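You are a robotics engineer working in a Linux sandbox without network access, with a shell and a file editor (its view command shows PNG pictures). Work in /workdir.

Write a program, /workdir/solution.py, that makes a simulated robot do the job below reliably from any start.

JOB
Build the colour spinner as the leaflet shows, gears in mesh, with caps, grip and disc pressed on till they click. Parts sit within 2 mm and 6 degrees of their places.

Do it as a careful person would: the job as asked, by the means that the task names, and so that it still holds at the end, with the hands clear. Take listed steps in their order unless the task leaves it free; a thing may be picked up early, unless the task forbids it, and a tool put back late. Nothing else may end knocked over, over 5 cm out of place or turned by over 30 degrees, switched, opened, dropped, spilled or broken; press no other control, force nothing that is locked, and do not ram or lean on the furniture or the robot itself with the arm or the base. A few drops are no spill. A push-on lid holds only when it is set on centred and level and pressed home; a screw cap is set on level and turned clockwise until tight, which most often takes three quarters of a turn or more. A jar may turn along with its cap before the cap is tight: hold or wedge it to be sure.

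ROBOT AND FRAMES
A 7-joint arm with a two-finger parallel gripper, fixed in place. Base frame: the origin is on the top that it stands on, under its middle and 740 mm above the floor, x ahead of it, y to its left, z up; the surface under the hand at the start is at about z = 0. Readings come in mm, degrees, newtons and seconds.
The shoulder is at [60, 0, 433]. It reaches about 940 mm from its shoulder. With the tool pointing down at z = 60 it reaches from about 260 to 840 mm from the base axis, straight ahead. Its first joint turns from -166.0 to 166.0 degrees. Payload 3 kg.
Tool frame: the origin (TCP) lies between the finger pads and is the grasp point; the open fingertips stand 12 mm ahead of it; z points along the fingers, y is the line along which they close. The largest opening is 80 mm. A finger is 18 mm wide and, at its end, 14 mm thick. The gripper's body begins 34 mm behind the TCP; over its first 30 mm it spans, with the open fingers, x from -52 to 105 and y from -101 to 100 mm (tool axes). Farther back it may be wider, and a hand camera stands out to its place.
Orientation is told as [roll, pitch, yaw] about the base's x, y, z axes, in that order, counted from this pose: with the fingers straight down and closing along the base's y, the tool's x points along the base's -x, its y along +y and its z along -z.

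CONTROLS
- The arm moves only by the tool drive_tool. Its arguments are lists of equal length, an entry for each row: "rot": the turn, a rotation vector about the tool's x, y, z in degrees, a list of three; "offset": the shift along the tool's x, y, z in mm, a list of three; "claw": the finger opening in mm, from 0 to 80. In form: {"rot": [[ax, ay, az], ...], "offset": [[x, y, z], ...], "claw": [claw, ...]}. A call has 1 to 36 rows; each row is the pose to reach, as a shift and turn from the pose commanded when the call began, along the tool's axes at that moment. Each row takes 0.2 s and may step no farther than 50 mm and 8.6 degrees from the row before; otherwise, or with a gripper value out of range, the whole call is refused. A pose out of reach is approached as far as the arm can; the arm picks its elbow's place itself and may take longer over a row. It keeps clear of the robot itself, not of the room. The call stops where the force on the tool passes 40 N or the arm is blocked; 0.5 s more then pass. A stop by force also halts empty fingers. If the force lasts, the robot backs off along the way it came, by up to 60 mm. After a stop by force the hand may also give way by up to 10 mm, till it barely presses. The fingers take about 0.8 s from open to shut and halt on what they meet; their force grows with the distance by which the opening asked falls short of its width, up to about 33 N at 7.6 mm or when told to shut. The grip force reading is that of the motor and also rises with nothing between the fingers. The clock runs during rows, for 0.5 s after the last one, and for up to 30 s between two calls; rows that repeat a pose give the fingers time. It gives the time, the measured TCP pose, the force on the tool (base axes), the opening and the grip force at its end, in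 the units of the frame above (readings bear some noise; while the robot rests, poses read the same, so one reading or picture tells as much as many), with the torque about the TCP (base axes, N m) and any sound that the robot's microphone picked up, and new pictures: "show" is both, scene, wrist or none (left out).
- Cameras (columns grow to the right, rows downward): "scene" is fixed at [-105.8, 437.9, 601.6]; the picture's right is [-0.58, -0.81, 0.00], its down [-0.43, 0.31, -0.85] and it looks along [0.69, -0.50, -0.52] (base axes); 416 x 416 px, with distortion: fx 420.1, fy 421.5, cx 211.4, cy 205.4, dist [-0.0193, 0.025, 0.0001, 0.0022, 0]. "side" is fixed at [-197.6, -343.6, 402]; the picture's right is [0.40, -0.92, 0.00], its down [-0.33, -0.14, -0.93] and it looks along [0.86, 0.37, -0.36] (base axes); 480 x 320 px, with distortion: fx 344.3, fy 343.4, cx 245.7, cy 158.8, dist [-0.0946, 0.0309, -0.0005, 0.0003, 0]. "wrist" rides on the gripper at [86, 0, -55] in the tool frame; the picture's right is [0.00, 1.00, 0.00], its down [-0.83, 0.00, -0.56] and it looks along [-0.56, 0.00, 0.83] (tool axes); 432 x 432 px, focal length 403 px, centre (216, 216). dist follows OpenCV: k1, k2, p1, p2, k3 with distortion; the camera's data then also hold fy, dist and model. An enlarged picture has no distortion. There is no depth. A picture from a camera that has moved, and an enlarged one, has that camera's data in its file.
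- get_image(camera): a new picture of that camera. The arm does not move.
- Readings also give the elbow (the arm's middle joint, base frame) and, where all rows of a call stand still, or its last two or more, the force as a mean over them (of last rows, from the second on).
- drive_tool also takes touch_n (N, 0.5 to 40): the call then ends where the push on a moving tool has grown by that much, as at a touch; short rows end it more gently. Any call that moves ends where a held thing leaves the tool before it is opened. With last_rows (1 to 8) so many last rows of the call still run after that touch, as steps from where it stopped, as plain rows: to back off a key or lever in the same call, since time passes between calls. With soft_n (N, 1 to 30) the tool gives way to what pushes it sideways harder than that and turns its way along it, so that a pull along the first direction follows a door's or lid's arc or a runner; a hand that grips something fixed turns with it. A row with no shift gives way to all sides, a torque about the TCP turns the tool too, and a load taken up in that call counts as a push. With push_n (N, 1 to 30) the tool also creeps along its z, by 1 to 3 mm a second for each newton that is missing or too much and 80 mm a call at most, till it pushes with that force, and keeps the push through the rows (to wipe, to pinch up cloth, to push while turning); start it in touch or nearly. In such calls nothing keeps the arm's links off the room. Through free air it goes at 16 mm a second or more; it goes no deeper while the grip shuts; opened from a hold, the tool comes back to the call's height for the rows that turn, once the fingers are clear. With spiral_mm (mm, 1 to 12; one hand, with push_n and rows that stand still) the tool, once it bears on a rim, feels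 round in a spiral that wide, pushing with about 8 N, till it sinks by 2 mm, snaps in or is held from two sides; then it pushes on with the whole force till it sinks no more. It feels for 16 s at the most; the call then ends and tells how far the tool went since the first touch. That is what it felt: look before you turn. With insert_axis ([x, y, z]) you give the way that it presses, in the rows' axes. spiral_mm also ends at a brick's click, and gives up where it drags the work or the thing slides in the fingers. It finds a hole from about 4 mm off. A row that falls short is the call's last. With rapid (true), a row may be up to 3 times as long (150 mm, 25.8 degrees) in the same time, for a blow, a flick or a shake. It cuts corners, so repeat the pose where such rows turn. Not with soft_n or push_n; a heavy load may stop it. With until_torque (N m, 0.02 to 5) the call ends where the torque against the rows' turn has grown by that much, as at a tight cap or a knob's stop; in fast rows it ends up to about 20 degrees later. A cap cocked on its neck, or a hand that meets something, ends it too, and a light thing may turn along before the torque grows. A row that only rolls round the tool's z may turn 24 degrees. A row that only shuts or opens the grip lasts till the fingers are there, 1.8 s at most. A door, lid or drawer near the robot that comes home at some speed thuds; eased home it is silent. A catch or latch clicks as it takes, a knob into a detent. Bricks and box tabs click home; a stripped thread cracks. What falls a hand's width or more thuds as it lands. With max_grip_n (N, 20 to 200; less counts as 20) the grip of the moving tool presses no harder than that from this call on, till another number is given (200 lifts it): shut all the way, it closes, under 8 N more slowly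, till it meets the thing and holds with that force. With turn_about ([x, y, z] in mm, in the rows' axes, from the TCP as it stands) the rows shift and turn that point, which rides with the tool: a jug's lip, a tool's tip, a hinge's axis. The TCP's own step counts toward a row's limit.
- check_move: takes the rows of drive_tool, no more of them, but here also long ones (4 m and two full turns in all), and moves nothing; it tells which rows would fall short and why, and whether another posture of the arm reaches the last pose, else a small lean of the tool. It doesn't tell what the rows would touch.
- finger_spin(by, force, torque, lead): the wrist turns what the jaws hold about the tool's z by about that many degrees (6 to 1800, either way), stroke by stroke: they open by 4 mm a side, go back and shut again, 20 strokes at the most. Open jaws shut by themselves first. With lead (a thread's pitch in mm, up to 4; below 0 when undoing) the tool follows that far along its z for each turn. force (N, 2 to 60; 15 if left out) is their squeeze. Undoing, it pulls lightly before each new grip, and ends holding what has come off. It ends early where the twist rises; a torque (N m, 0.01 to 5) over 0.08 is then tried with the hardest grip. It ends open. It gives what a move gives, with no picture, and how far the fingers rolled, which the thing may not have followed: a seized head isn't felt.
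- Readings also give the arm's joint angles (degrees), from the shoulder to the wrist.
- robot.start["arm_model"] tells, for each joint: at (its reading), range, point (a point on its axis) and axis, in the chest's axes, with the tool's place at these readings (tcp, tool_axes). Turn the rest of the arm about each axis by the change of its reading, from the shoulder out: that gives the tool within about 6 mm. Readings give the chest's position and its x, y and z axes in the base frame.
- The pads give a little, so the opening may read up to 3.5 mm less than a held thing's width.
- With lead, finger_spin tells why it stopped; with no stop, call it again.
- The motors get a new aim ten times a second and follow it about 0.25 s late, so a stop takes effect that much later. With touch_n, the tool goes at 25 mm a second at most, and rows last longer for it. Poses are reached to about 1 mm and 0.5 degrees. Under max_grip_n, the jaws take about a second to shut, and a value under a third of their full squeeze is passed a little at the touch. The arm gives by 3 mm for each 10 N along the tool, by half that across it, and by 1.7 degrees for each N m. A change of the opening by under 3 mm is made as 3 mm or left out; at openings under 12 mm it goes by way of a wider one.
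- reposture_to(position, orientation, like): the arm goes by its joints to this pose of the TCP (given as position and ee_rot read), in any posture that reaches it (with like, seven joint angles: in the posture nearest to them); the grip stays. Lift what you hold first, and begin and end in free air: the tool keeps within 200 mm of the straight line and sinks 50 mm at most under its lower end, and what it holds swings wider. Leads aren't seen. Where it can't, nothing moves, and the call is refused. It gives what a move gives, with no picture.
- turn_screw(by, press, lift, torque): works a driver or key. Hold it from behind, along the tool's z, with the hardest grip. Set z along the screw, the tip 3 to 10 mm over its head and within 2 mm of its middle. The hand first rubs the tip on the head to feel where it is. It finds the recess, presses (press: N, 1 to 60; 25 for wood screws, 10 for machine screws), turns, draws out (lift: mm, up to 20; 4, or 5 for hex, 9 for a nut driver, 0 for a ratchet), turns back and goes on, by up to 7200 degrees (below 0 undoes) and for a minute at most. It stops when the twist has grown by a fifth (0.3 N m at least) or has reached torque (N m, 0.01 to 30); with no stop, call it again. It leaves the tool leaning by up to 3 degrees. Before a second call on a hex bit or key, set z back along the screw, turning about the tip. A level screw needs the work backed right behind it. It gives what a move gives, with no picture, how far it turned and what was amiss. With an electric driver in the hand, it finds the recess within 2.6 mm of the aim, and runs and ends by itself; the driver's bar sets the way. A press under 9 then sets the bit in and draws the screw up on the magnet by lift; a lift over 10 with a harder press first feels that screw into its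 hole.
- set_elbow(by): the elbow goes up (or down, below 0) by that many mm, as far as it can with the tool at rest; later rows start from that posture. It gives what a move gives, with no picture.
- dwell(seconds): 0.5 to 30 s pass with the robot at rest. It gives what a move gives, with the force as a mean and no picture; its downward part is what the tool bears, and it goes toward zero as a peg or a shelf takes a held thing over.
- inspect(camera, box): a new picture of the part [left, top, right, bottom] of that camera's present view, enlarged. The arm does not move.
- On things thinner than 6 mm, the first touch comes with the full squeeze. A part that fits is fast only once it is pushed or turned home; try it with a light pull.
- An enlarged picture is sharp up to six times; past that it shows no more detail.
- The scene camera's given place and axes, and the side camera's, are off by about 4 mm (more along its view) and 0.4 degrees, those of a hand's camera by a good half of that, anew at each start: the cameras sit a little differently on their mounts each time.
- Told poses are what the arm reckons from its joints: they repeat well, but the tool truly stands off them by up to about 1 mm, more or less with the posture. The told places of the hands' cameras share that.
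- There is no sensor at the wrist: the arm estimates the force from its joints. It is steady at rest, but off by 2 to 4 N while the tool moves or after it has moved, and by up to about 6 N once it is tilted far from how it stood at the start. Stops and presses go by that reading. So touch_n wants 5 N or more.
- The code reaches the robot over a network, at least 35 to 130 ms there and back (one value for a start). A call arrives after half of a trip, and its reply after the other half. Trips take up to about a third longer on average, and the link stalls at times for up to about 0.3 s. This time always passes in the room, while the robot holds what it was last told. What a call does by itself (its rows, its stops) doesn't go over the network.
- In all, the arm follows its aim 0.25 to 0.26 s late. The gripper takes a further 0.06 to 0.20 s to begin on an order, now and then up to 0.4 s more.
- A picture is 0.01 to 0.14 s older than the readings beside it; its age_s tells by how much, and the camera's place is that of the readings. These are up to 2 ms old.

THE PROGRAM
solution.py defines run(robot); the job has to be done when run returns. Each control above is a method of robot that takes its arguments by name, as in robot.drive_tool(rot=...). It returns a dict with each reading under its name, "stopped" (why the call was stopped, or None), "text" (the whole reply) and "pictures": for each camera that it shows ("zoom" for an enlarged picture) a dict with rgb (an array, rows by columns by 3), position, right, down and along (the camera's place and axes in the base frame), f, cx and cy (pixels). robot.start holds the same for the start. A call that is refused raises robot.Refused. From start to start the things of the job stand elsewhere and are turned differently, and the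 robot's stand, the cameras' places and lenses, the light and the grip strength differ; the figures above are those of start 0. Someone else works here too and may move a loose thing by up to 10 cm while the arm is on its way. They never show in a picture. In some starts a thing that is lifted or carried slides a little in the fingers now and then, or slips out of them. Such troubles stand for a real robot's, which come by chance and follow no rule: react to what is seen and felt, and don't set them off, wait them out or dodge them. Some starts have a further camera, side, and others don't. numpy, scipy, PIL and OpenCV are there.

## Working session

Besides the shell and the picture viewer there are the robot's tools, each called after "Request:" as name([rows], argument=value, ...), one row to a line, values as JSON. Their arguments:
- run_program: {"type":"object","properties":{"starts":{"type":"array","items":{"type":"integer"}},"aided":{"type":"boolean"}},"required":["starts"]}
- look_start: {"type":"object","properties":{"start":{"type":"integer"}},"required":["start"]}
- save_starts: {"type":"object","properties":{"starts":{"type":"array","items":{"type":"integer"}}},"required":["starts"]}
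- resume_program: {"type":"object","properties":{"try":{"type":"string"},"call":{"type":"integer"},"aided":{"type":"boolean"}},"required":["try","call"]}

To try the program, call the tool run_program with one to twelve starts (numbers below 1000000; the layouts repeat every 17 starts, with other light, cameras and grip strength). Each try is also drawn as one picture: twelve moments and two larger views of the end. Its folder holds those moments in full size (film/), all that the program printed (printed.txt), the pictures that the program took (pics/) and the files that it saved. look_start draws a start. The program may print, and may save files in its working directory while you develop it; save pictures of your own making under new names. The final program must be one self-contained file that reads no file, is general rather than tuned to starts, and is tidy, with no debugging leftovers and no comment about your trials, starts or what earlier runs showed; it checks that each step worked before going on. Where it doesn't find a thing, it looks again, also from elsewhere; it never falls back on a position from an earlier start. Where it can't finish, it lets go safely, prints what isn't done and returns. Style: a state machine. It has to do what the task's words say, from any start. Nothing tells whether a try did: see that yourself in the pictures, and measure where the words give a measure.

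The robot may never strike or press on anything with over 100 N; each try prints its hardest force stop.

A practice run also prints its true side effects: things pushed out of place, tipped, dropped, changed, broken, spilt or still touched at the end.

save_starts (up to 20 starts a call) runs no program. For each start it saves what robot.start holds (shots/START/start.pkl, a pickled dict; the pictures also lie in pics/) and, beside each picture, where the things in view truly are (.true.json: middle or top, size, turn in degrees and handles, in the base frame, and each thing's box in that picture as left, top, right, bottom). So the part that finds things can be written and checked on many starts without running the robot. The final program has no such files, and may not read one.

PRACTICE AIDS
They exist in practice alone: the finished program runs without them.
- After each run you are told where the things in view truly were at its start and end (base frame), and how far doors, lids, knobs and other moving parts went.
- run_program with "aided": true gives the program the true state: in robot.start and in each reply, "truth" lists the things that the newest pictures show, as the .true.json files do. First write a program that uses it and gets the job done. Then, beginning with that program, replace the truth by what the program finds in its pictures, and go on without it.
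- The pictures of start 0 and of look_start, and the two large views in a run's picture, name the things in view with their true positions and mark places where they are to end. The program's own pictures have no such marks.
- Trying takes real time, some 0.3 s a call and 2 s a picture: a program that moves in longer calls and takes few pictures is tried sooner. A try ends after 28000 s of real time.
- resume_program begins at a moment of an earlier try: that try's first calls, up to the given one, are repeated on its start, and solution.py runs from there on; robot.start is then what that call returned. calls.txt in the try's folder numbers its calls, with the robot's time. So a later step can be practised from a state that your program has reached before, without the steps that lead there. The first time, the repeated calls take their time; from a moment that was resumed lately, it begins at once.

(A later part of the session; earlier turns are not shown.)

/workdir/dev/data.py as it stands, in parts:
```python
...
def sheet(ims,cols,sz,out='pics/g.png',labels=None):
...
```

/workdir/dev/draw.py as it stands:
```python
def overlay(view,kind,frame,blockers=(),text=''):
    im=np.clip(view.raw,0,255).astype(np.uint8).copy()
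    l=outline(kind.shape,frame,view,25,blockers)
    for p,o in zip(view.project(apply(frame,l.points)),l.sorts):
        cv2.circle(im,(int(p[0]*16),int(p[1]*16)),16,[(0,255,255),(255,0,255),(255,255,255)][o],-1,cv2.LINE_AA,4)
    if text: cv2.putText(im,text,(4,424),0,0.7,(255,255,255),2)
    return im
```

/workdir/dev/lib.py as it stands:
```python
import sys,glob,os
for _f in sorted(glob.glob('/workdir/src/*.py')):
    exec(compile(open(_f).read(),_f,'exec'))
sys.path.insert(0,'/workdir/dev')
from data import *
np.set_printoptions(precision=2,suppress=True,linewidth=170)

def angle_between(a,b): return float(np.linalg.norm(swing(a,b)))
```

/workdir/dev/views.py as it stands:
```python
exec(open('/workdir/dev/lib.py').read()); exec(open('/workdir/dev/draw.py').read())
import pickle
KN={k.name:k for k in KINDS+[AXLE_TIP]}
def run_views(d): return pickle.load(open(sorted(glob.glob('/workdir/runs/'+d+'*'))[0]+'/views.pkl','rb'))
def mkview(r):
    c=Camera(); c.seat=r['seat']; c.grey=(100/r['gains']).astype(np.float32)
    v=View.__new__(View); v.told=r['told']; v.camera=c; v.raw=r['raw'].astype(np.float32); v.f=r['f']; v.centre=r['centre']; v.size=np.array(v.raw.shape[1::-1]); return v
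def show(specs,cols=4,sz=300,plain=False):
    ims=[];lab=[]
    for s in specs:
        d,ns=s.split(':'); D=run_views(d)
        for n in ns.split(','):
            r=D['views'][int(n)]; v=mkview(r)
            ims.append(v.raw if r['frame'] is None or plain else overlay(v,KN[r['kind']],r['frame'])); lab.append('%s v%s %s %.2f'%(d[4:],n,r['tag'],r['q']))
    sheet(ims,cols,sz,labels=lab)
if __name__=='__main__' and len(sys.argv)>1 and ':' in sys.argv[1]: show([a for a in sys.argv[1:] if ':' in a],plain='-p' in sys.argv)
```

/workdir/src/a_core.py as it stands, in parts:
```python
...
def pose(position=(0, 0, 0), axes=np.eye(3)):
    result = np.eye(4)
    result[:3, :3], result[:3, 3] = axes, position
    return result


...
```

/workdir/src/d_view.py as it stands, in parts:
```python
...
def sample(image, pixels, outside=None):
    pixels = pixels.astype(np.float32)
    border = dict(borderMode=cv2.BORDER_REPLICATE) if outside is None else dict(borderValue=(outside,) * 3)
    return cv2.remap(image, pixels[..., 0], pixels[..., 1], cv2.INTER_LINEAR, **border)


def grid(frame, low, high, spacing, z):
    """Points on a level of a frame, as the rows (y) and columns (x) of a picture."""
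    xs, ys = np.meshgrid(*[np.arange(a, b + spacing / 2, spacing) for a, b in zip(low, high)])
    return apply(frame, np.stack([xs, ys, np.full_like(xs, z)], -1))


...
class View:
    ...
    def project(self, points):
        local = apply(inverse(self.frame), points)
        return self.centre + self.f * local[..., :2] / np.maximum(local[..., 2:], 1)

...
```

Request:
run_program(starts=[155,165,166,167,168,169,170,171,172,173,174,175])

```text
start 155: the program ran to its end; ended at 648 s after 463 calls; force stops 0; side effects: none; picture: runs/046_start155/film.png
truly, at the start (base frame, mm): gear plate middle [392.0, 308.0, 46.0], turned -135.0 degrees; tall pinion middle [494.0, 378.0, 38.0], turned -132.0 degrees; short spacer middle [453.0, 544.0, 17.0], turned 32.0 degrees; medium spacer middle [213.0, 196.0, 22.0], turned -68.0 degrees; long spacer middle [472.0, 627.0, 15.0], turned 14.0 degrees; double gear middle [528.0, 475.0, 22.0], turned 56.0 degrees; double gear middle [216.0, 117.0, 22.0], turned -135.0 degrees; crank gear middle [287.0, 82.0, 19.0], turned -147.0 degrees; axle cap middle [435.0, 592.0, 7.0], turned 40.0 degrees; axle cap middle [337.0, 428.0, 19.0], turned -171.0 degrees; axle cap middle [139.0, 226.0, 19.0], turned 140.0 degrees; crank grip middle [307.0, 239.0, 19.0], turned -32.0 degrees; colour disc middle [401.0, 455.0, 18.0], turned -135.0 degrees; colour spinner leaflet middle [571.0, 74.0, 133.0], turned -132.0 degrees; gear project board middle [364.0, 336.0, 10.0], turned -135.0 degrees; duster middle [879.0, 466.0, 20.0], its own corners [[933.0, 451.0, 6.0], [912.0, 368.0, 1.0], [898.0, 483.0, 40.0], [896.0, 557.0, 1.0]], 20% lying open
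truly, at the end (base frame, mm): gear plate middle [392.0, 304.0, 46.0], turned -136.0 degrees; tall pinion middle [429.0, 340.0, 48.0], turned -161.0 degrees; short spacer middle [405.0, 316.0, 27.0], turned 97.0 degrees; medium spacer middle [380.0, 292.0, 32.0], turned -36.0 degrees; long spacer middle [355.0, 268.0, 37.0], turned 75.0 degrees; double gear middle [405.0, 316.0, 42.0], turned 86.0 degrees; double gear middle [380.0, 292.0, 52.0], turned -126.0 degrees; crank gear middle [355.0, 268.0, 65.0], turned -138.0 degrees; axle cap middle [355.0, 268.0, 78.0], turned 82.0 degrees; axle cap middle [405.0, 316.0, 58.0], turned -147.0 degrees; axle cap middle [380.0, 292.0, 68.0], turned 138.0 degrees; crank grip middle [342.0, 256.0, 75.0], turned 58.0 degrees; colour disc middle [429.0, 340.0, 72.0], turned -135.0 degrees; gear project board middle [364.0, 336.0, 10.0], turned -135.0 degrees; colour spinner leaflet middle [571.0, 74.0, 133.0], turned -132.0 degrees
The colour spinner is built.

start 165: the program ran to its end; ended at 556 s after 431 calls; force stops 0; side effects: none; picture: runs/046_start165/film.png
truly, at the start (base frame, mm): gear plate middle [495.0, -60.0, 46.0], turned -180.0 degrees; tall pinion middle [620.0, -148.0, 26.0], turned -42.0 degrees; short spacer middle [652.0, 111.0, 5.0], turned 141.0 degrees; medium spacer middle [280.0, 23.0, 22.0], turned 12.0 degrees; long spacer middle [662.0, 50.0, 27.0], turned -66.0 degrees; double gear middle [760.0, -26.0, 22.0], turned -43.0 degrees; double gear middle [235.0, -70.0, 22.0], turned -180.0 degrees; crank gear middle [271.0, -161.0, 13.0], turned 97.0 degrees; axle cap middle [698.0, 111.0, 7.0], turned 121.0 degrees; axle cap middle [382.0, -77.0, 19.0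], turned 69.0 degrees; axle cap middle [231.0, 74.0, 19.0], turned -151.0 degrees; crank grip middle [493.0, 45.0, 20.0], turned -79.0 degrees; colour disc middle [605.0, 38.0, 18.0], turned -180.0 degrees; gear project board middle [495.0, -20.0, 10.0], turned -180.0 degrees; colour spinner leaflet middle [516.0, -328.0, 133.0], turned -178.0 degrees
truly, at the end (base frame, mm): gear plate middle [496.0, -60.0, 46.0], turned -180.0 degrees; tall pinion middle [547.0, -60.0, 48.0], turned -42.0 degrees; short spacer middle [513.0, -60.0, 27.0], turned -153.0 degrees; medium spacer middle [478.0, -60.0, 32.0], turned -36.0 degrees; long spacer middle [444.0, -60.0, 37.0], turned 6.0 degrees; double gear middle [513.0, -60.0, 42.0], turned -12.0 degrees; double gear middle [478.0, -60.0, 52.0], turned -177.0 degrees; crank gear middle [444.0, -60.0, 65.0], turned -179.0 degrees; axle cap middle [478.0, -60.0, 68.0], turned 140.0 degrees; axle cap middle [513.0, -60.0, 58.0], turned 69.0 degrees; axle cap middle [444.0, -60.0, 78.0], turned -151.0 degrees; crank grip middle [426.0, -60.0, 75.0], turned -163.0 degrees; colour disc middle [547.0, -60.0, 72.0], turned -167.0 degrees; gear project board middle [495.0, -20.0, 10.0], turned -180.0 degrees; colour spinner leaflet middle [516.0, -328.0, 133.0], turned -178.0 degrees
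The colour spinner is built.

start 166: the program ran to its end; ended at 659 s after 468 calls; force stops 0; side effects: none; picture: runs/046_start166/film.png
truly, at the start (base frame, mm): gear plate middle [495.0, -60.0, 46.0], turned -180.0 degrees; tall pinion middle [634.0, -142.0, 26.0], turned -138.0 degrees; short spacer middle [751.0, 36.0, 17.0], turned 87.0 degrees; medium spacer middle [300.0, 35.0, 22.0], turned -180.0 degrees; long spacer middle [699.0, 79.0, 27.0], turned 100.0 degrees; double gear middle [787.0, -24.0, 22.0], turned 18.0 degrees; double gear middle [235.0, -70.0, 22.0], turned -180.0 degrees; crank gear middle [333.0, -27.0, 25.0], turned -19.0 degrees; axle cap middle [715.0, 9.0, 19.0], turned -103.0 degrees; axle cap middle [368.0, -83.0, 19.0], turned -95.0 degrees; axle cap middle [230.0, 9.0, 19.0], turned -33.0 degrees; crank grip middle [364.0, -139.0, 7.0], turned -78.0 degrees; colour disc middle [605.0, 38.0, 18.0], turned -180.0 degrees; colour spinner leaflet middle [526.0, -307.0, 133.0], turned -179.0 degrees; gear project board middle [495.0, -20.0, 10.0], turned -180.0 degrees
truly, at the end (base frame, mm): gear plate middle [491.0, -63.0, 46.0], turned 178.0 degrees; tall pinion middle [543.0, -64.0, 48.0], turned -140.0 degrees; short spacer middle [509.0, -63.0, 27.0], turned 103.0 degrees; medium spacer middle [474.0, -62.0, 32.0], turned -108.0 degrees; long spacer middle [440.0, -61.0, 37.0], turned 157.0 degrees; double gear middle [509.0, -63.0, 42.0], turned 55.0 degrees; double gear middle [474.0, -62.0, 52.0], turned -177.0 degrees; crank gear middle [440.0, -61.0, 65.0], turned 177.0 degrees; axle cap middle [474.0, -62.0, 68.0], turned -87.0 degrees; axle cap middle [509.0, -63.0, 58.0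], turned -96.0 degrees; axle cap middle [440.0, -61.0, 78.0], turned -19.0 degrees; crank grip middle [422.0, -60.0, 75.0], turned -78.0 degrees; colour disc middle [543.0, -64.0, 72.0], turned 176.0 degrees; gear project board middle [495.0, -20.0, 10.0], turned -180.0 degrees; colour spinner leaflet middle [526.0, -307.0, 133.0], turned -179.0 degrees
The colour spinner is built.

start 167: the program ran to its end; ended at 641 s after 493 calls; force stops 1, the hardest at 40 N; side effects: none; picture: runs/046_start167/film.png
truly, at the start (base frame, mm): gear plate middle [308.0, -393.0, 46.0], turned 135.0 degrees; tall pinion middle [338.0, -600.0, 11.0], turned 106.0 degrees; short spacer middle [612.0, -463.0, 5.0], turned 113.0 degrees; medium spacer middle [203.0, -237.0, 22.0], turned 55.0 degrees; long spacer middle [518.0, -388.0, 15.0], turned 101.0 degrees; double gear middle [471.0, -560.0, 22.0], turned 61.0 degrees; double gear middle [117.0, -216.0, 22.0], turned 135.0 degrees; crank gear middle [87.0, -323.0, 13.0], turned 54.0 degrees; axle cap middle [575.0, -423.0, 7.0], turned -98.0 degrees; axle cap middle [233.0, -272.0, 19.0], turned -62.0 degrees; axle cap middle [173.0, -175.0, 19.0], turned -117.0 degrees; crank grip middle [374.0, -279.0, 20.0], turned -152.0 degrees; colour disc middle [455.0, -401.0, 18.0], turned 135.0 degrees; gear project board middle [336.0, -364.0, 10.0], turned 135.0 degrees; colour spinner leaflet middle [143.0, -612.0, 133.0], turned 134.0 degrees
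truly, at the end (base frame, mm): gear plate middle [308.0, -393.0, 46.0], turned 135.0 degrees; tall pinion middle [344.0, -429.0, 48.0], turned -137.0 degrees; short spacer middle [320.0, -405.0, 27.0], turned 178.0 degrees; medium spacer middle [296.0, -381.0, 32.0], turned 127.0 degrees; long spacer middle [271.0, -356.0, 37.0], turned 161.0 degrees; double gear middle [320.0, -405.0, 42.0], turned 70.0 degrees; double gear middle [296.0, -381.0, 52.0], turned 146.0 degrees; crank gear middle [271.0, -356.0, 65.0], turned 132.0 degrees; axle cap middle [271.0, -356.0, 78.0], turned -57.0 degrees; axle cap middle [320.0, -405.0, 58.0], turned -58.0 degrees; axle cap middle [296.0, -381.0, 68.0], turned -106.0 degrees; crank grip middle [259.0, -343.0, 75.0], turned 118.0 degrees; colour disc middle [344.0, -429.0, 72.0], turned 135.0 degrees; gear project board middle [336.0, -364.0, 10.0], turned 135.0 degrees; colour spinner leaflet middle [143.0, -612.0, 133.0], turned 134.0 degrees
The colour spinner is built.

start 168: the program ran to its end; ended at 539 s after 422 calls; force stops 0; side effects: none; picture: runs/046_start168/film.png
truly, at the start (base frame, mm): gear plate middle [308.0, -393.0, 46.0], turned 135.0 degrees; tall pinion middle [390.0, -487.0, 38.0], turned 170.0 degrees; short spacer middle [567.0, -401.0, 5.0], turned 110.0 degrees; medium spacer middle [175.0, -291.0, 22.0], turned 120.0 degrees; long spacer middle [614.0, -487.0, 15.0], turned 124.0 degrees; double gear middle [488.0, -554.0, 22.0], turned 56.0 degrees; double gear middle [117.0, -216.0, 22.0], turned 135.0 degrees; crank gear middle [100.0, -313.0, 13.0], turned -129.0 degrees; axle cap middle [530.0, -509.0, 19.0], turned -76.0 degrees; axle cap middle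 [334.0, -287.0, 19.0], turned 66.0 degrees; axle cap middle [180.0, -117.0, 19.0], turned -102.0 degrees; crank grip middle [181.0, -368.0, 12.0], turned -94.0 degrees; colour disc middle [455.0, -401.0, 18.0], turned 135.0 degrees; colour spinner leaflet middle [49.0, -490.0, 133.0], turned 129.0 degrees; gear project board middle [336.0, -364.0, 10.0], turned 135.0 degrees
truly, at the end (base frame, mm): gear plate middle [307.0, -392.0, 46.0], turned 135.0 degrees; tall pinion middle [344.0, -429.0, 48.0], turned 123.0 degrees; short spacer middle [320.0, -404.0, 27.0], turned -173.0 degrees; medium spacer middle [295.0, -380.0, 32.0], turned -155.0 degrees; long spacer middle [271.0, -356.0, 37.0], turned -165.0 degrees; double gear middle [319.0, -405.0, 42.0], turned 111.0 degrees; double gear middle [295.0, -380.0, 52.0], turned 141.0 degrees; crank gear middle [271.0, -356.0, 65.0], turned 135.0 degrees; axle cap middle [295.0, -380.0, 68.0], turned -58.0 degrees; axle cap middle [320.0, -404.0, 58.0], turned 113.0 degrees; axle cap middle [271.0, -355.0, 78.0], turned -132.0 degrees; crank grip middle [258.0, -343.0, 75.0], turned -4.0 degrees; colour disc middle [344.0, -429.0, 72.0], turned 150.0 degrees; gear project board middle [336.0, -364.0, 10.0], turned 135.0 degrees; colour spinner leaflet middle [49.0, -490.0, 133.0], turned 129.0 degrees
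The colour spinner is built.

start 169: the program ran to its end; ended at 698 s after 531 calls; force stops 0; side effects: none; picture: runs/046_start169/film.png
truly, at the start (base frame, mm): gear plate middle [392.0, 308.0, 46.0], turned -135.0 degrees; tall pinion middle [286.0, 365.0, 38.0], turned 141.0 degrees; short spacer middle [454.0, 532.0, 17.0], turned -118.0 degrees; medium spacer middle [319.0, 122.0, 10.0], turned -69.0 degrees; long spacer middle [499.0, 442.0, 27.0], turned 131.0 degrees; double gear middle [547.0, 515.0, 22.0], turned 50.0 degrees; double gear middle [216.0, 117.0, 22.0], turned -135.0 degrees; crank gear middle [291.0, 62.0, 13.0], turned 55.0 degrees; axle cap middle [433.0, 584.0, 7.0], turned 58.0 degrees; axle cap middle [447.0, 186.0, 7.0], turned 86.0 degrees; axle cap middle [65.0, 225.0, 7.0], turned -129.0 degrees; crank grip middle [532.0, 340.0, 8.0], turned 35.0 degrees; colour disc middle [401.0, 455.0, 18.0], turned -135.0 degrees; gear project board middle [364.0, 336.0, 10.0], turned -135.0 degrees; colour spinner leaflet middle [543.0, 52.0, 133.0], turned -139.0 degrees
truly, at the end (base frame, mm): gear plate middle [394.0, 306.0, 46.0], turned -135.0 degrees; tall pinion middle [431.0, 342.0, 48.0], turned 73.0 degrees; short spacer middle [406.0, 318.0, 27.0], turned -119.0 degrees; medium spacer middle [382.0, 294.0, 32.0], turned -38.0 degrees; long spacer middle [357.0, 270.0, 37.0], turned -156.0 degrees; double gear middle [407.0, 318.0, 42.0], turned 95.0 degrees; double gear middle [382.0, 294.0, 52.0], turned -130.0 degrees; crank gear middle [357.0, 270.0, 65.0], turned -135.0 degrees; axle cap middle [382.0, 294.0, 68.0], turned 76.0 degrees; axle cap middle [406.0, 318.0, 58.0], turned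 105.0 degrees; axle cap middle [357.0, 270.0, 78.0], turned -159.0 degrees; crank grip middle [345.0, 257.0, 75.0], turned 50.0 degrees; colour disc middle [431.0, 342.0, 72.0], turned -135.0 degrees; gear project board middle [365.0, 336.0, 10.0], turned -135.0 degrees; colour spinner leaflet middle [543.0, 52.0, 133.0], turned -139.0 degrees
The colour spinner is built.

start 170: the program ran to its end; ended at 603 s after 455 calls; force stops 0; side effects: none; picture: runs/046_start170/film.png
truly, at the start (base frame, mm): gear plate middle [495.0, -60.0, 46.0], turned -180.0 degrees; tall pinion middle [465.0, -159.0, 26.0], turned 90.0 degrees; short spacer middle [780.0, 120.0, 5.0], turned 114.0 degrees; medium spacer middle [286.0, 20.0, 22.0], turned -90.0 degrees; long spacer middle [654.0, -10.0, 27.0], turned -87.0 degrees; double gear middle [787.0, -46.0, 22.0], turned 115.0 degrees; double gear middle [235.0, -70.0, 22.0], turned -180.0 degrees; crank gear middle [335.0, -70.0, 25.0], turned -180.0 degrees; axle cap middle [673.0, 107.0, 7.0], turned 12.0 degrees; axle cap middle [489.0, 65.0, 19.0], turned -26.0 degrees; axle cap middle [215.0, -129.0, 7.0], turned -85.0 degrees; crank grip middle [439.0, 59.0, 20.0], turned -178.0 degrees; colour disc middle [605.0, 38.0, 18.0], turned -180.0 degrees; gear project board middle [495.0, -20.0, 10.0], turned -180.0 degrees; colour spinner leaflet middle [411.0, -306.0, 133.0], turned 176.0 degrees
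truly, at the end (base frame, mm): gear plate middle [496.0, -59.0, 46.0], turned 180.0 degrees; tall pinion middle [548.0, -59.0, 48.0], turned 89.0 degrees; medium spacer middle [479.0, -59.0, 32.0], turned -36.0 degrees; long spacer middle [444.0, -59.0, 37.0], turned -14.0 degrees; double gear middle [513.0, -59.0, 42.0], turned 112.0 degrees; double gear middle [479.0, -59.0, 52.0], turned 176.0 degrees; crank gear middle [444.0, -59.0, 65.0], turned -177.0 degrees; axle cap middle [479.0, -59.0, 68.0], turned 29.0 degrees; axle cap middle [513.0, -59.0, 58.0], turned -3.0 degrees; axle cap middle [444.0, -59.0, 78.0], turned -54.0 degrees; crank grip middle [426.0, -60.0, 75.0], turned 43.0 degrees; colour disc middle [548.0, -59.0, 72.0], turned 180.0 degrees; gear project board middle [495.0, -20.0, 10.0], turned -180.0 degrees; colour spinner leaflet middle [411.0, -306.0, 133.0], turned 176.0 degrees
The colour spinner is built.

start 171: the program ran to its end; ended at 569 s after 438 calls; force stops 0; side effects: none; picture: runs/046_start171/film.png
truly, at the start (base frame, mm): gear plate middle [308.0, -393.0, 46.0], turned 135.0 degrees; tall pinion middle [327.0, -580.0, 11.0], turned -55.0 degrees; short spacer middle [617.0, -460.0, 5.0], turned -30.0 degrees; medium spacer middle [205.0, -188.0, 22.0], turned -157.0 degrees; long spacer middle [542.0, -463.0, 27.0], turned -125.0 degrees; double gear middle [494.0, -535.0, 22.0], turned 32.0 degrees; double gear middle [117.0, -216.0, 22.0], turned 135.0 degrees; crank gear middle [187.0, -286.0, 25.0], turned 135.0 degrees; axle cap middle [583.0, -425.0, 7.0], turned -48.0 degrees; axle cap middle [214.0, -478.0, 7.0], turned -174.0 degrees; axle cap middle [210.0, -101.0,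 19.0], turned 178.0 degrees; crank grip middle [329.0, -523.0, 8.0], turned 15.0 degrees; colour disc middle [455.0, -401.0, 18.0], turned 135.0 degrees; colour spinner leaflet middle [28.0, -511.0, 133.0], turned 129.0 degrees; mug middle [-304.0, -495.0, 48.0], turned -175.0 degrees; orange t-shirt middle [-204.0, -274.0, 32.0], its own corners (two of the hem, then the upper outer ends) [[-152.0, -215.0, 1.0], [-196.0, -272.0, 1.0], [-309.0, -239.0, 1.0], [-111.0, -289.0, 1.0]], the middle of its top edge [-279.0, -317.0, 5.0], 20% lying open
truly, at the end (base frame, mm): gear plate middle [307.0, -393.0, 46.0], turned 135.0 degrees; tall pinion middle [343.0, -430.0, 48.0], turned -37.0 degrees; short spacer middle [319.0, -405.0, 27.0], turned 48.0 degrees; medium spacer middle [295.0, -381.0, 32.0], turned -167.0 degrees; long spacer middle [271.0, -356.0, 37.0], turned -53.0 degrees; double gear middle [319.0, -405.0, 42.0], turned 39.0 degrees; double gear middle [295.0, -381.0, 52.0], turned 163.0 degrees; crank gear middle [271.0, -356.0, 65.0], turned 136.0 degrees; axle cap middle [295.0, -381.0, 68.0], turned -18.0 degrees; axle cap middle [319.0, -405.0, 58.0], turned -127.0 degrees; axle cap middle [271.0, -356.0, 78.0], turned 166.0 degrees; crank grip middle [258.0, -344.0, 75.0], turned -30.0 degrees; colour disc middle [343.0, -430.0, 72.0], turned 134.0 degrees; gear project board middle [336.0, -364.0, 10.0], turned 135.0 degrees; colour spinner leaflet middle [28.0, -511.0, 133.0], turned 129.0 degrees
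The colour spinner is built.

start 172: the program ran to its end; ended at 613 s after 460 calls; force stops 0; side effects: none; picture: runs/046_start172/film.png
truly, at the start (base frame, mm): gear plate middle [392.0, 308.0, 46.0], turned -135.0 degrees; tall pinion middle [494.0, 378.0, 38.0], turned -132.0 degrees; short spacer middle [453.0, 544.0, 17.0], turned 32.0 degrees; medium spacer middle [213.0, 196.0, 22.0], turned -68.0 degrees; long spacer middle [472.0, 627.0, 15.0], turned 14.0 degrees; double gear middle [528.0, 475.0, 22.0], turned 56.0 degrees; double gear middle [216.0, 117.0, 22.0], turned -135.0 degrees; crank gear middle [287.0, 82.0, 19.0], turned -147.0 degrees; axle cap middle [435.0, 592.0, 7.0], turned 40.0 degrees; axle cap middle [337.0, 428.0, 19.0], turned -171.0 degrees; axle cap middle [139.0, 226.0, 19.0], turned 140.0 degrees; crank grip middle [307.0, 239.0, 19.0], turned -32.0 degrees; colour disc middle [401.0, 455.0, 18.0], turned -135.0 degrees; gear project board middle [364.0, 336.0, 10.0], turned -135.0 degrees
truly, at the end (base frame, mm): gear plate middle [393.0, 308.0, 46.0], turned -135.0 degrees; tall pinion middle [429.0, 345.0, 48.0], turned -160.0 degrees; short spacer middle [405.0, 320.0, 27.0], turned 98.0 degrees; medium spacer middle [381.0, 296.0, 32.0], turned -27.0 degrees; long spacer middle [356.0, 272.0, 37.0], turned 75.0 degrees; double gear middle [405.0, 320.0, 42.0], turned 88.0 degrees; double gear middle [380.0, 296.0, 52.0], turned -126.0 degrees; crank gear middle [356.0, 272.0, 65.0], turned -136.0 degrees; axle cap middle [356.0, 271.0, 78.0], turned 85.0 degrees; axle cap middle [405.0, 320.0, 58.0], turned -146.0 degrees; axle cap middle [381.0, 296.0, 68.0], turned 140.0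 degrees; crank grip middle [343.0, 259.0, 75.0], turned 38.0 degrees; colour disc middle [429.0, 345.0, 72.0], turned -135.0 degrees; gear project board middle [364.0, 336.0, 10.0], turned -135.0 degrees; colour spinner leaflet middle [571.0, 74.0, 133.0], turned -132.0 degrees
The colour spinner is built.

start 173: the program ran to its end; ended at 574 s after 446 calls; force stops 0; side effects: none; picture: runs/046_start173/film.png
truly, at the start (base frame, mm): gear plate middle [343.0, -357.0, 46.0], turned 135.0 degrees; tall pinion middle [409.0, -265.0, 38.0], turned 50.0 degrees; short spacer middle [607.0, -439.0, 17.0], turned -96.0 degrees; medium spacer middle [194.0, -227.0, 22.0], turned 90.0 degrees; long spacer middle [509.0, -472.0, 27.0], turned 61.0 degrees; double gear middle [545.0, -561.0, 22.0], turned -173.0 degrees; double gear middle [152.0, -180.0, 22.0], turned 135.0 degrees; crank gear middle [106.0, -252.0, 13.0], turned 109.0 degrees; axle cap middle [660.0, -436.0, 7.0], turned -21.0 degrees; axle cap middle [186.0, -365.0, 7.0], turned -43.0 degrees; axle cap middle [262.0, -24.0, 7.0], turned 170.0 degrees; crank grip middle [259.0, -289.0, 20.0], turned -99.0 degrees; colour disc middle [490.0, -366.0, 18.0], turned 135.0 degrees; colour spinner leaflet middle [216.0, -604.0, 133.0], turned 135.0 degrees; orange t-shirt middle [-169.0, -239.0, 32.0], its own corners (two of the hem, then the upper outer ends) [[-116.0, -179.0, 1.0], [-161.0, -236.0, 1.0], [-273.0, -204.0, 1.0], [-76.0, -254.0, 1.0]], the middle of its top edge [-244.0, -282.0, 5.0], 20% lying open; gear project board middle [371.0, -329.0, 10.0], turned 135.0 degrees
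truly, at the end (base frame, mm): gear plate middle [343.0, -358.0, 46.0], turned 135.0 degrees; tall pinion middle [379.0, -394.0, 48.0], turned 50.0 degrees; short spacer middle [355.0, -370.0, 27.0], turned -30.0 degrees; medium spacer middle [331.0, -345.0, 32.0], turned 149.0 degrees; long spacer middle [307.0, -321.0, 37.0], turned 121.0 degrees; double gear middle [356.0, -370.0, 42.0], turned -175.0 degrees; double gear middle [331.0, -346.0, 52.0], turned 132.0 degrees; crank gear middle [307.0, -321.0, 65.0], turned 134.0 degrees; axle cap middle [331.0, -345.0, 68.0], turned -4.0 degrees; axle cap middle [355.0, -370.0, 58.0], turned -19.0 degrees; axle cap middle [307.0, -321.0, 78.0], turned 170.0 degrees; crank grip middle [294.0, -308.0, 75.0], turned 122.0 degrees; colour disc middle [379.0, -394.0, 72.0], turned 135.0 degrees; gear project board middle [371.0, -329.0, 10.0], turned 135.0 degrees; colour spinner leaflet middle [216.0, -604.0, 133.0], turned 135.0 degrees
The colour spinner is built.

start 174: the program ran to its end; ended at 767 s after 545 calls; force stops 0; side effects: none; picture: runs/046_start174/film.png
truly, at the start (base frame, mm): gear plate middle [390.0, 308.0, 46.0], turned -135.0 degrees; tall pinion middle [307.0, 368.0, 38.0], turned 89.0 degrees; short spacer middle [479.0, 442.0, 17.0], turned 138.0 degrees; medium spacer middle [217.0, 193.0, 22.0], turned -38.0 degrees; long spacer middle [458.0, 549.0, 27.0], turned -92.0 degrees; double gear middle [542.0, 497.0, 22.0], turned -107.0 degrees; double gear middle [212.0, 118.0, 22.0], turned -135.0 degrees; crank gear middle [287.0, 144.0, 25.0], turned 36.0 degrees; axle cap middle [492.0, 567.0, 19.0], turned 69.0 degrees; axle cap middle [513.0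, 401.0, 19.0], turned 50.0 degrees; axle cap middle [101.0, 231.0, 7.0], turned -135.0 degrees; crank grip middle [544.0, 309.0, 8.0], turned 162.0 degrees; colour disc middle [399.0, 455.0, 18.0], turned -135.0 degrees; colour spinner leaflet middle [599.0, 108.0, 133.0], turned -138.0 degrees; gear project board middle [362.0, 336.0, 10.0], turned -135.0 degrees
truly, at the end (base frame, mm): gear plate middle [390.0, 305.0, 46.0], turned -137.0 degrees; tall pinion middle [428.0, 340.0, 48.0], turned 93.0 degrees; medium spacer middle [378.0, 293.0, 32.0], turned -51.0 degrees; long spacer middle [353.0, 269.0, 37.0], turned -34.0 degrees; double gear middle [403.0, 317.0, 42.0], turned -84.0 degrees; double gear middle [378.0, 293.0, 52.0], turned -111.0 degrees; crank gear middle [353.0, 269.0, 65.0], turned -135.0 degrees; axle cap middle [378.0, 293.0, 68.0], turned 68.0 degrees; axle cap middle [403.0, 316.0, 58.0], turned 43.0 degrees; axle cap middle [353.0, 269.0, 78.0], turned 82.0 degrees; crank grip middle [340.0, 257.0, 75.0], turned 92.0 degrees; colour disc middle [428.0, 340.0, 72.0], turned -135.0 degrees; gear project board middle [362.0, 336.0, 10.0], turned -135.0 degrees; colour spinner leaflet middle [599.0, 108.0, 133.0], turned -138.0 degrees
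The colour spinner is built.

start 175: the program ran to its end; ended at 629 s after 457 calls; force stops 0; side effects: none; picture: runs/046_start175/film.png
truly, at the start (base frame, mm): gear plate middle [495.0, -60.0, 46.0], turned -180.0 degrees; tall pinion middle [646.0, -142.0, 26.0], turned 55.0 degrees; short spacer middle [740.0, 115.0, 5.0], turned -105.0 degrees; medium spacer middle [270.0, 0.0, 22.0], turned -52.0 degrees; long spacer middle [695.0, 105.0, 15.0], turned 75.0 degrees; double gear middle [729.0, -10.0, 22.0], turned 157.0 degrees; double gear middle [235.0, -70.0, 22.0], turned -180.0 degrees; crank gear middle [326.0, -113.0, 25.0], turned 130.0 degrees; axle cap middle [660.0, 41.0, 19.0], turned -165.0 degrees; axle cap middle [553.0, 55.0, 19.0], turned 29.0 degrees; axle cap middle [212.0, 65.0, 19.0], turned 92.0 degrees; crank grip middle [385.0, -9.0, 20.0], turned 95.0 degrees; colour disc middle [605.0, 38.0, 18.0], turned -180.0 degrees; gear project board middle [495.0, -20.0, 10.0], turned 180.0 degrees; colour spinner leaflet middle [531.0, -338.0, 133.0], turned -172.0 degrees
truly, at the end (base frame, mm): gear plate middle [493.0, -63.0, 46.0], turned 178.0 degrees; tall pinion middle [544.0, -65.0, 48.0], turned 55.0 degrees; short spacer middle [510.0, -64.0, 27.0], turned -71.0 degrees; medium spacer middle [475.0, -63.0, 32.0], turned -13.0 degrees; long spacer middle [441.0, -62.0, 37.0], turned 132.0 degrees; double gear middle [510.0, -64.0, 42.0], turned 169.0 degrees; double gear middle [476.0, -63.0, 52.0], turned -178.0 degrees; crank gear middle [441.0, -62.0, 65.0], turned 177.0 degrees; axle cap middle [475.0, -63.0, 68.0], turned -166.0 degrees; axle cap middle [510.0, -64.0, 58.0], turned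 46.0 degrees; axle cap middle [441.0, -62.0, 78.0], turned 90.0 degrees; crank grip middle [423.0, -61.0, 75.0], turned -169.0 degrees; colour disc middle [544.0, -65.0, 72.0], turned -180.0 degrees; gear project board middle [495.0, -20.0, 10.0], turned -180.0 degrees; colour spinner leaflet middle [531.0, -338.0, 133.0], turned -172.0 degrees
The colour spinner is built.
```

```bash
cd /workdir; python3 dev/an.py 046 -q 2>&1 | cut -c1-200 | head -70; grep -l "leant\|blocked" runs/046_*/log.txt; sed -n '/    def spins/,/^@dataclass/p' src/g_plan.py
```

```text
046_start175 #457 t629 cpu129 ku_.......::agcD:aagcDagcD::KF
046_start174 #545 t767 cpu189 kuS_.......::aNaaNaNaagcDagcD:agcDagcD::KF
046_start155 #463 t648 cpu131 fku_.......:::agcDagcD::KF
046_start171 #438 t569 cpu108 fku_agcD.......:::agcD::KF
046_start167 #493 t641 cpu131 ku_agagcDagaagcD.......aLS_:::agcD::KF
046_start169 #531 t698 cpu141 kuS_.......::agcD:agcDagcD::KF
046_start172 #460 t613 cpu121 fku_.aLS_......:::agcDagcD::KF
046_start170 #455 t603 cpu147 ku_...agcLS_....:::agcDagcD::KF
046_start165 #431 t556 cpu130 ku_.......:::agcD::KF
046_start168 #422 t539 cpu105 fku_.......::agcD:::KF
046_start173 #446 t574 cpu120 fku_.......:::agcDagccD::KF
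046_start166 #468 t658 cpu141 ku_...agcciv_...::agcD:agcDagcD::KF
    def spins(self, step, spin):
        """The turns on its seat, from the plate's x, that suit a part: a gear's gaps must take its mate's teeth."""
        if not step.meshes:
            return spin + np.arange(0.0, 360, 6)
        (count, _, phase), (mate_count, _, mate_phase) = WHEEL.teeth, SMALL_TEETH
        mate_spin = heading((inverse(self.plate) @ self.fitted(step.mate).frame)[:, 0])
        mate_tooth = wrap(mate_spin + mate_phase, 360 / mate_count)
        return 180 - mate_tooth * mate_count / count - phase + (np.arange(count) + 0.5) * 360 / count


@dataclass
```

```bash
cd /workdir && for s in 165 168; do echo == $s; grep -n "loose colour disc" runs/046_start$s/log.txt | cut -c1-150; awk '/APPROACH.*colour disc/{f=1} f' runs/046_start$s/log.txt | grep -v "set_e" | cut -c1-170 | head -32; done
```

```text
== 165
7:   v0 loose colour disc q0.81 [-110.5  -96.4   11.9] tilt0.2 spin180.0  0.5s
263:   v78 loose colour disc q0.80 [-110.   -98.3   11.9] tilt0.0 spin179.3  0.4s
> APPROACH #395 t518 cpu127 colour disc on the tall pinion
   plan grasp [606.1  36.3  26.8] y-70 p-0 r0 c4 0.9s
   v78 loose colour disc q0.80 [-110.   -98.3   11.9] tilt0.0 spin179.3  0.4s
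   plan grasp [606.3  38.   26.7] y-70 p-0 r-0 c3 0.9s
> GRASP #400 t523 cpu129 
   #402 drive {'touch_n': 8} t528 [605.8, 38.3, 26.2] F [0.0, -0.7, 2.0] op 66.0 
> CARRY #405 t532 cpu129 
   plan fitting [548.2 -60.5  80.8] y-70 p0 r-0 c0 0.0s
   v79 held colour disc q0.44 moved [-0.6  0.6 -1.1] turned [0.2 0.  0. ]  0.3s
   plate moved -0.05 0.38 -0.00deg
   v81 sight tall pinion q0.62 True
   plan fitting [547.5 -60.5  79.7] y-70 p-0 r0 c0 0.0s
> INSERT #410 t535 cpu130 
   #414 drive {'touch_n': 16.0} t540 [547.6, -60.4, 80.9] F [-3.5, 0.1, 6.3] op 50.5 
> PRESS #414 t540 cpu130 
   #415 drive {'push_n': 30.0} t542 [547.7, -60.1, 79.5] F [-11.8, 1.5, 30.0] op 50.5 heard: snap
> VERIFY #419 t547 cpu130 
   plate moved -0.11 -0.46 0.04deg
   v82 upright colour disc q0.75 [-51.5   0.3  65.8] tilt0.5 spin179.1  0.2s
> NEXT_STEP #424 t549 cpu130 
> CHECK_CRANK #424 t549 cpu130 
   v83 level crank grip q0.69 [69.9  0.  63.2] tilt0.1 spin103.9  0.3s
> FINISH #429 t554 cpu130 
> END #431 t556 cpu130 
== 168
7:   v0 loose colour disc q0.81 [-110.5  -97.2   12. ] tilt0.1 spin-135.4  0.5s
249:   v71 loose colour disc q0.79 [-110.5  -98.2   11.9] tilt0.1 spin-135.1  0.5s
> APPROACH #386 t500 cpu101 colour disc on the tall pinion
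   plan grasp [ 454.8 -402.    26.9] y-115 p-0 r0 c4 1.0s
   v71 loose colour disc q0.79 [-110.5  -98.2   11.9] tilt0.1 spin-135.1  0.5s
   plan grasp [ 455.3 -401.4   26.8] y-115 p-0 r-0 c3 0.9s
> GRASP #391 t506 cpu104 
   #393 drive {'touch_n': 8} t511 [455.4, -401.1, 26.2] F [0.2, 1.1, 1.5] op 65.9 
> CARRY #396 t515 cpu104 
   plan fitting [ 344.2 -428.9   80.9] y-115 p-0 r0 c0 0.0s
   v72 held colour disc q0.43 moved [-0.4  0.2 -0.3] turned [ 0.1  0.  -0. ]  0.4s
   plate moved -0.57 -0.17 -0.00deg
   v74 sight tall pinion q0.64 True
   plan fitting [ 344.7 -428.8   80.7] y-115 p-0 r0 c0 0.0s
> INSERT #401 t518 cpu105 
   #405 drive {'touch_n': 16.0} t523 [344.6, -428.5, 81.2] F [0.2, 2.0, 3.1] op 50.5 
> PRESS #405 t523 cpu105 
   #406 drive {'push_n': 30.0} t526 [344.6, -429.0, 79.4] F [-6.2, 10.7, 31.5] op 50.5 heard: snap
> VERIFY #410 t530 cpu105 
   plate moved 0.23 0.20 0.04deg
   v75 upright colour disc q0.75 [-51.5   0.2  65.6] tilt0.5 spin-135.3  0.2s
> NEXT_STEP #415 t532 cpu105 
> CHECK_CRANK #415 t532 cpu105 
   v76 level crank grip q0.69 [69.7 -0.1 63.2] tilt0.1 spin-42.7  0.3s
> FINISH #420 t537 cpu105 
> END #422 t539 cpu105 
```

```bash
cd /workdir && cat > /tmp/d.py <<'E'
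exec(open('/workdir/dev/views.py').read().split("if __name__")[0])
ims=[];lab=[]
for d,ns in (('046_start165',(0,78,79,82)),('046_start168',(0,71,72,75))):
    D=run_views(d)
    for n in ns:
        r=D['views'][n]; v=mkview(r); c=r['frame'][:3,3]
        pts=grid(pose(c*(1,1,0),r['plate'][:3,:3]),(-32,-32),(32,32),0.25,c[2]+10.9)
        ims.append(sample(v.raw,v.project(pts))[::-1]); lab.append('%s v%d %s'%(d[4:],n,r['tag']))
sheet(ims,4,260,labels=lab)
E
python3 /tmp/d.py; ls pics | head -40
```

```text
ends_026.png
g.png
g120.png
g2.png
h.png
leaf.png
scenes0.png
scenes1.png
```

View /workdir/pics/g.png

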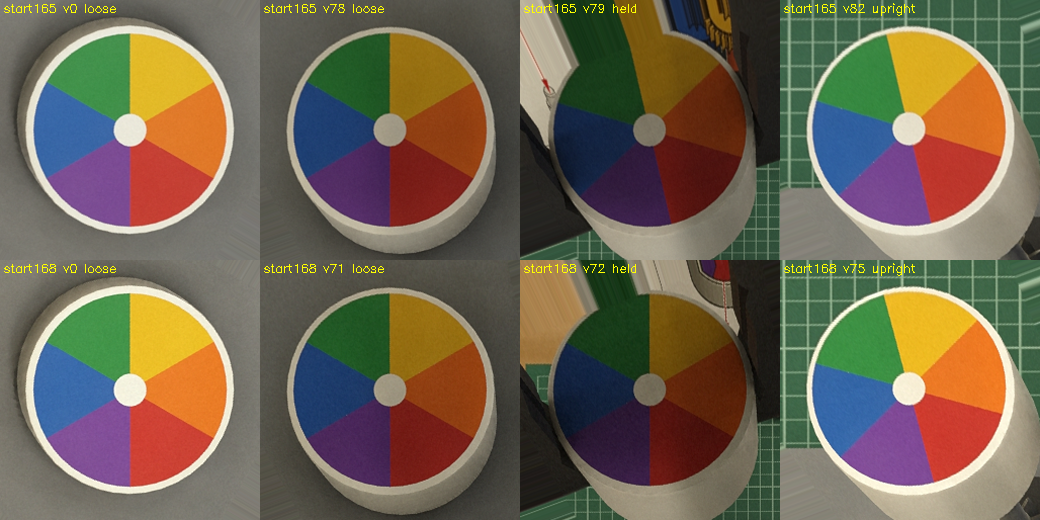

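```bash
cd /workdir && awk '/APPROACH.*tall pinion/{f=1} /APPROACH.*short spacer/{exit} f' runs/046_start167/log.txt | grep -v "set_e" | cut -c1-200 | head -70; sed -n '/^    def grasp(self):/,/^    def insert/p' src/i_builder.py
```

```text
> APPROACH #62 t63 cpu23 tall pinion on axle A
   plan grasp [ 335.8 -601.8   14.8] y-126 p2 r-0 c210 0.9s
   v13 loose tall pinion q0.75 [-163.2  101.4   15.1] tilt101.7 spin99.5  1.6s
   plan grasp [ 334.8 -601.3   14.8] y-125 p2 r-0 c203 0.8s
> GRASP #67 t75 cpu26 
   #69 drive {'touch_n': 8} t81 [334.8, -601.3, 14.0] F [0.9, -1.5, -0.3] op 28.1 
> APPROACH #72 t85 cpu26 tall pinion on axle A
   plan grasp [ 334.8 -601.3   14.8] y-125 p2 r-0 c203 0.8s
   v14 loose tall pinion q0.76 [-162.7  101.5   15.2] tilt101.7 spin99.3  1.7s
   plan grasp [ 334.3 -600.9   14.8] y-126 p2 r0 c203 0.8s
> GRASP #76 t87 cpu29 
   #78 drive {'touch_n': 8} t94 [333.8, -601.3, 14.6] F [-0.1, -0.2, 0.6] op 28.9 
> CARRY #81 t97 cpu29 
   plan fitting None 0.0s
   plan setting_down [ 301.7 -227.7   27.9] y-126 p2 r0 c218 0.2s
   v15 held tall pinion q0.65 moved [ 1.5 -0.2  0.5] turned [0.  0.3 0. ]  0.9s
   plan fitting None 0.0s
   plan setting_down [ 301.  -229.    28.3] y-126 p2 r0 c207 0.2s
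> SET_DOWN #85 t102 cpu31 
   #87 drive {'touch_n': 6} t106 [301.3, -229.2, 28.1] F [-1.9, -0.9, 0.0] op 12.9 
> APPROACH #90 t109 cpu31 tall pinion on axle A
   plan grasp [ 299.9 -230.1   27.9] y-126 p47 r-0 c106 0.9s
   v16 loose tall pinion q0.68 [ 125.2 -139.3   28.3] tilt102.0 spin101.3  1.6s
   plan grasp [ 299.7 -230.2   28.4] y-124 p42 r-0 c108 1.1s
> GRASP #94 t114 cpu35 
   #96 drive {'touch_n': 8} t120 [299.9, -230.6, 28.3] F [-1.5, 1.3, -0.7] op 28.9 
> APPROACH #99 t124 cpu35 tall pinion on axle A
   plan grasp [ 299.7 -230.2   28.4] y-124 p42 r-0 c108 1.0s
   v17 loose tall pinion q0.70 [ 127.9 -139.7   28.3] tilt102.0 spin99.6  1.5s
   plan grasp [ 298.  -226.5   28.3] y55 p-22 r-0 c110 1.1s
> APPROACH #103 t127 cpu38 tall pinion on axle A
   plan grasp [ 298.  -226.5   28.3] y55 p-22 r-0 c110 1.0s
   v18 loose tall pinion q0.64 [ 127.5 -141.    27.5] tilt103.1 spin99.3  1.8s
   plan grasp [ 298.2 -227.1   28.3] y54 p-23 r0 c103 0.8s
> GRASP #108 t139 cpu43 
   #110 drive {'touch_n': 8} t146 [298.4, -227.4, 28.7] F [-1.6, -0.8, -0.2] op 28.9 
> CARRY #113 t149 cpu43 
   plan fitting None 0.0s
   plan setting_down [ 300.8 -229.    48.8] y54 p59 r0 c43 0.1s
   v19 held tall pinion q0.51 moved [ 0.6 -0.4 -1.4] turned [0.  1.5 0.1]  1.0s
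   plan fitting None 0.0s
   plan setting_down [ 299.9 -229.4   47.8] y54 p57 r0 c40 0.1s
> SET_DOWN #118 t156 cpu44 
   #120 drive {'touch_n': 6} t160 [300.5, -229.9, 48.5] F [-0.2, -1.0, 3.2] op 12.9 stopped in row 5: touch
> APPROACH #123 t164 cpu44 tall pinion on axle A
   plan grasp [ 304.  -225.    52.5] y55 p0 r-0 c2 0.5s
   v20 loose tall pinion q0.64 [ 120.2 -118.7   12. ] tilt0.1 spin-126.7  1.7s
   plan grasp [ 305.6 -223.    51.7] y55 p-0 r0 c0 0.4s
> GRASP #127 t169 cpu47 
   #129 drive {'touch_n': 8} t175 [306.4, -222.7, 51.9] F [0.5, 0.1, -1.1] op 28.9 
> CARRY #132 t178 cpu47 
   plan fitting [ 343.4 -428.3   61.7] y55 p-0 r-0 c0 0.0s
   v21 held tall pinion q0.39 moved [ 0.3 -0.4  0.6] turned [ 0.2 -0.2  0. ]  1.0s
   plate moved -0.00 0.22 0.00deg
   v23 sight axle tip q0.76 True
   plan fitting [ 343.1 -428.1   62.3] y55 p0 r0 c0 0.0s
> INSERT #137 t182 cpu48 
   #141 drive {'touch_n': 16.0} t189 [343.9, -428.3, 61.7] F [-0.2, -0.7, 2.6] op 13.3 
> VERIFY #144 t192 cpu48 
   plate moved 0.48 0.29 0.02deg
   v24 upright tall pinion q0.66 [-51.7  -0.   21.8] tilt0.1 spin-127.3  0.5s
> NEXT_STEP #150 t199 cpu49 
    def grasp(self):
        arm, plan = self.arm, self.plan
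        if not self.reach_in():
            return State.APPROACH
        arm.set_claw(0)
        shape = self.thing.kind.shape.as_taken(self.thing.frame)
        self.held = pinched(shape, inverse(plan.tool) @ self.thing.frame)
        self.width = grip_width(shape, self.held)
        if not self.holds():
            self.held = None
            arm.set_claw(plan.opening)
            arm.move(plan.hover)
            return State.APPROACH
        if self.thing.perched and self.step.clicks:
            return State.PRESS
        rise = 8
        if self.thing.perched:
            rise += self.bench.seat(self.step)[1] - self.thing.frame[2, 3]
        arm.move(shifted(arm.aim, Z * rise), step=6)
        if arm.arrived:
            arm.move(shifted(plan.hover, Z * rise), step=20)
        self.thing.perched = self.plate_checked = False
        self.ill_held = shape.held_at != self.thing.kind.shape.held_at
        return State.CARRY

    def placing(self):
        """A gear held by its wheel, or a part to be pressed on that has slid in the fingers, is put down first."""
        task = self.thing, self.held, self.step
        fitting = None if self.ill_held else self.planner.fitting(*task)
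        return fitting or self.planner.setting_down(*task)

    def carry(self):
        """Brings the part over its place, and measures there how it sits in the fingers."""
        arm = self.arm
        plan = self.placing()
        if not plan:
            return State.GIVE_UP
        arrived = self.holds() and self.travel(plan.hover) and arm.rest()
        if not self.holds():
            return State.LOST
        if not arrived:
            return State.CARRY
        held = self.eye.fit_held(self.thing, self.held)
        if held is not None:
            slid = np.linalg.norm(apply(held - self.held, self.thing.kind.shape.grasp_point)) > 3.5
            self.held, self.ill_held = held, self.ill_held or slid and self.step.clicks
        self.thing.frame = arm.at @ self.held
        if plan.final and not self.eye.sight(self.step) and not self.plate_checked:
            self.plate_checked = True
            return State.CARRY if self.track_plate() else State.GIVE_UP
        self.plan = self.placing()
        if not (self.plan and arm.is_near(self.plan.hover, 12 if self.plan.final else 35, 20)):
            return State.CARRY
        return State.INSERT if self.plan.final else State.SET_DOWN

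    def set_down(self):
        """Puts the part on the board, to take it again in a better way."""
        arm, plan, thing = self.arm, self.plan, self.thing
        arm.move(plan.hover, shifted(plan.tool, Z * 14), step=15)
        self.lower(plan.tool, 6)
        if not self.holds():
            return State.LOST
        self.let_go()
        thing.frame = settled(thing.kind.shape, thing.frame)
        return State.APPROACH

    def insert(self):
```

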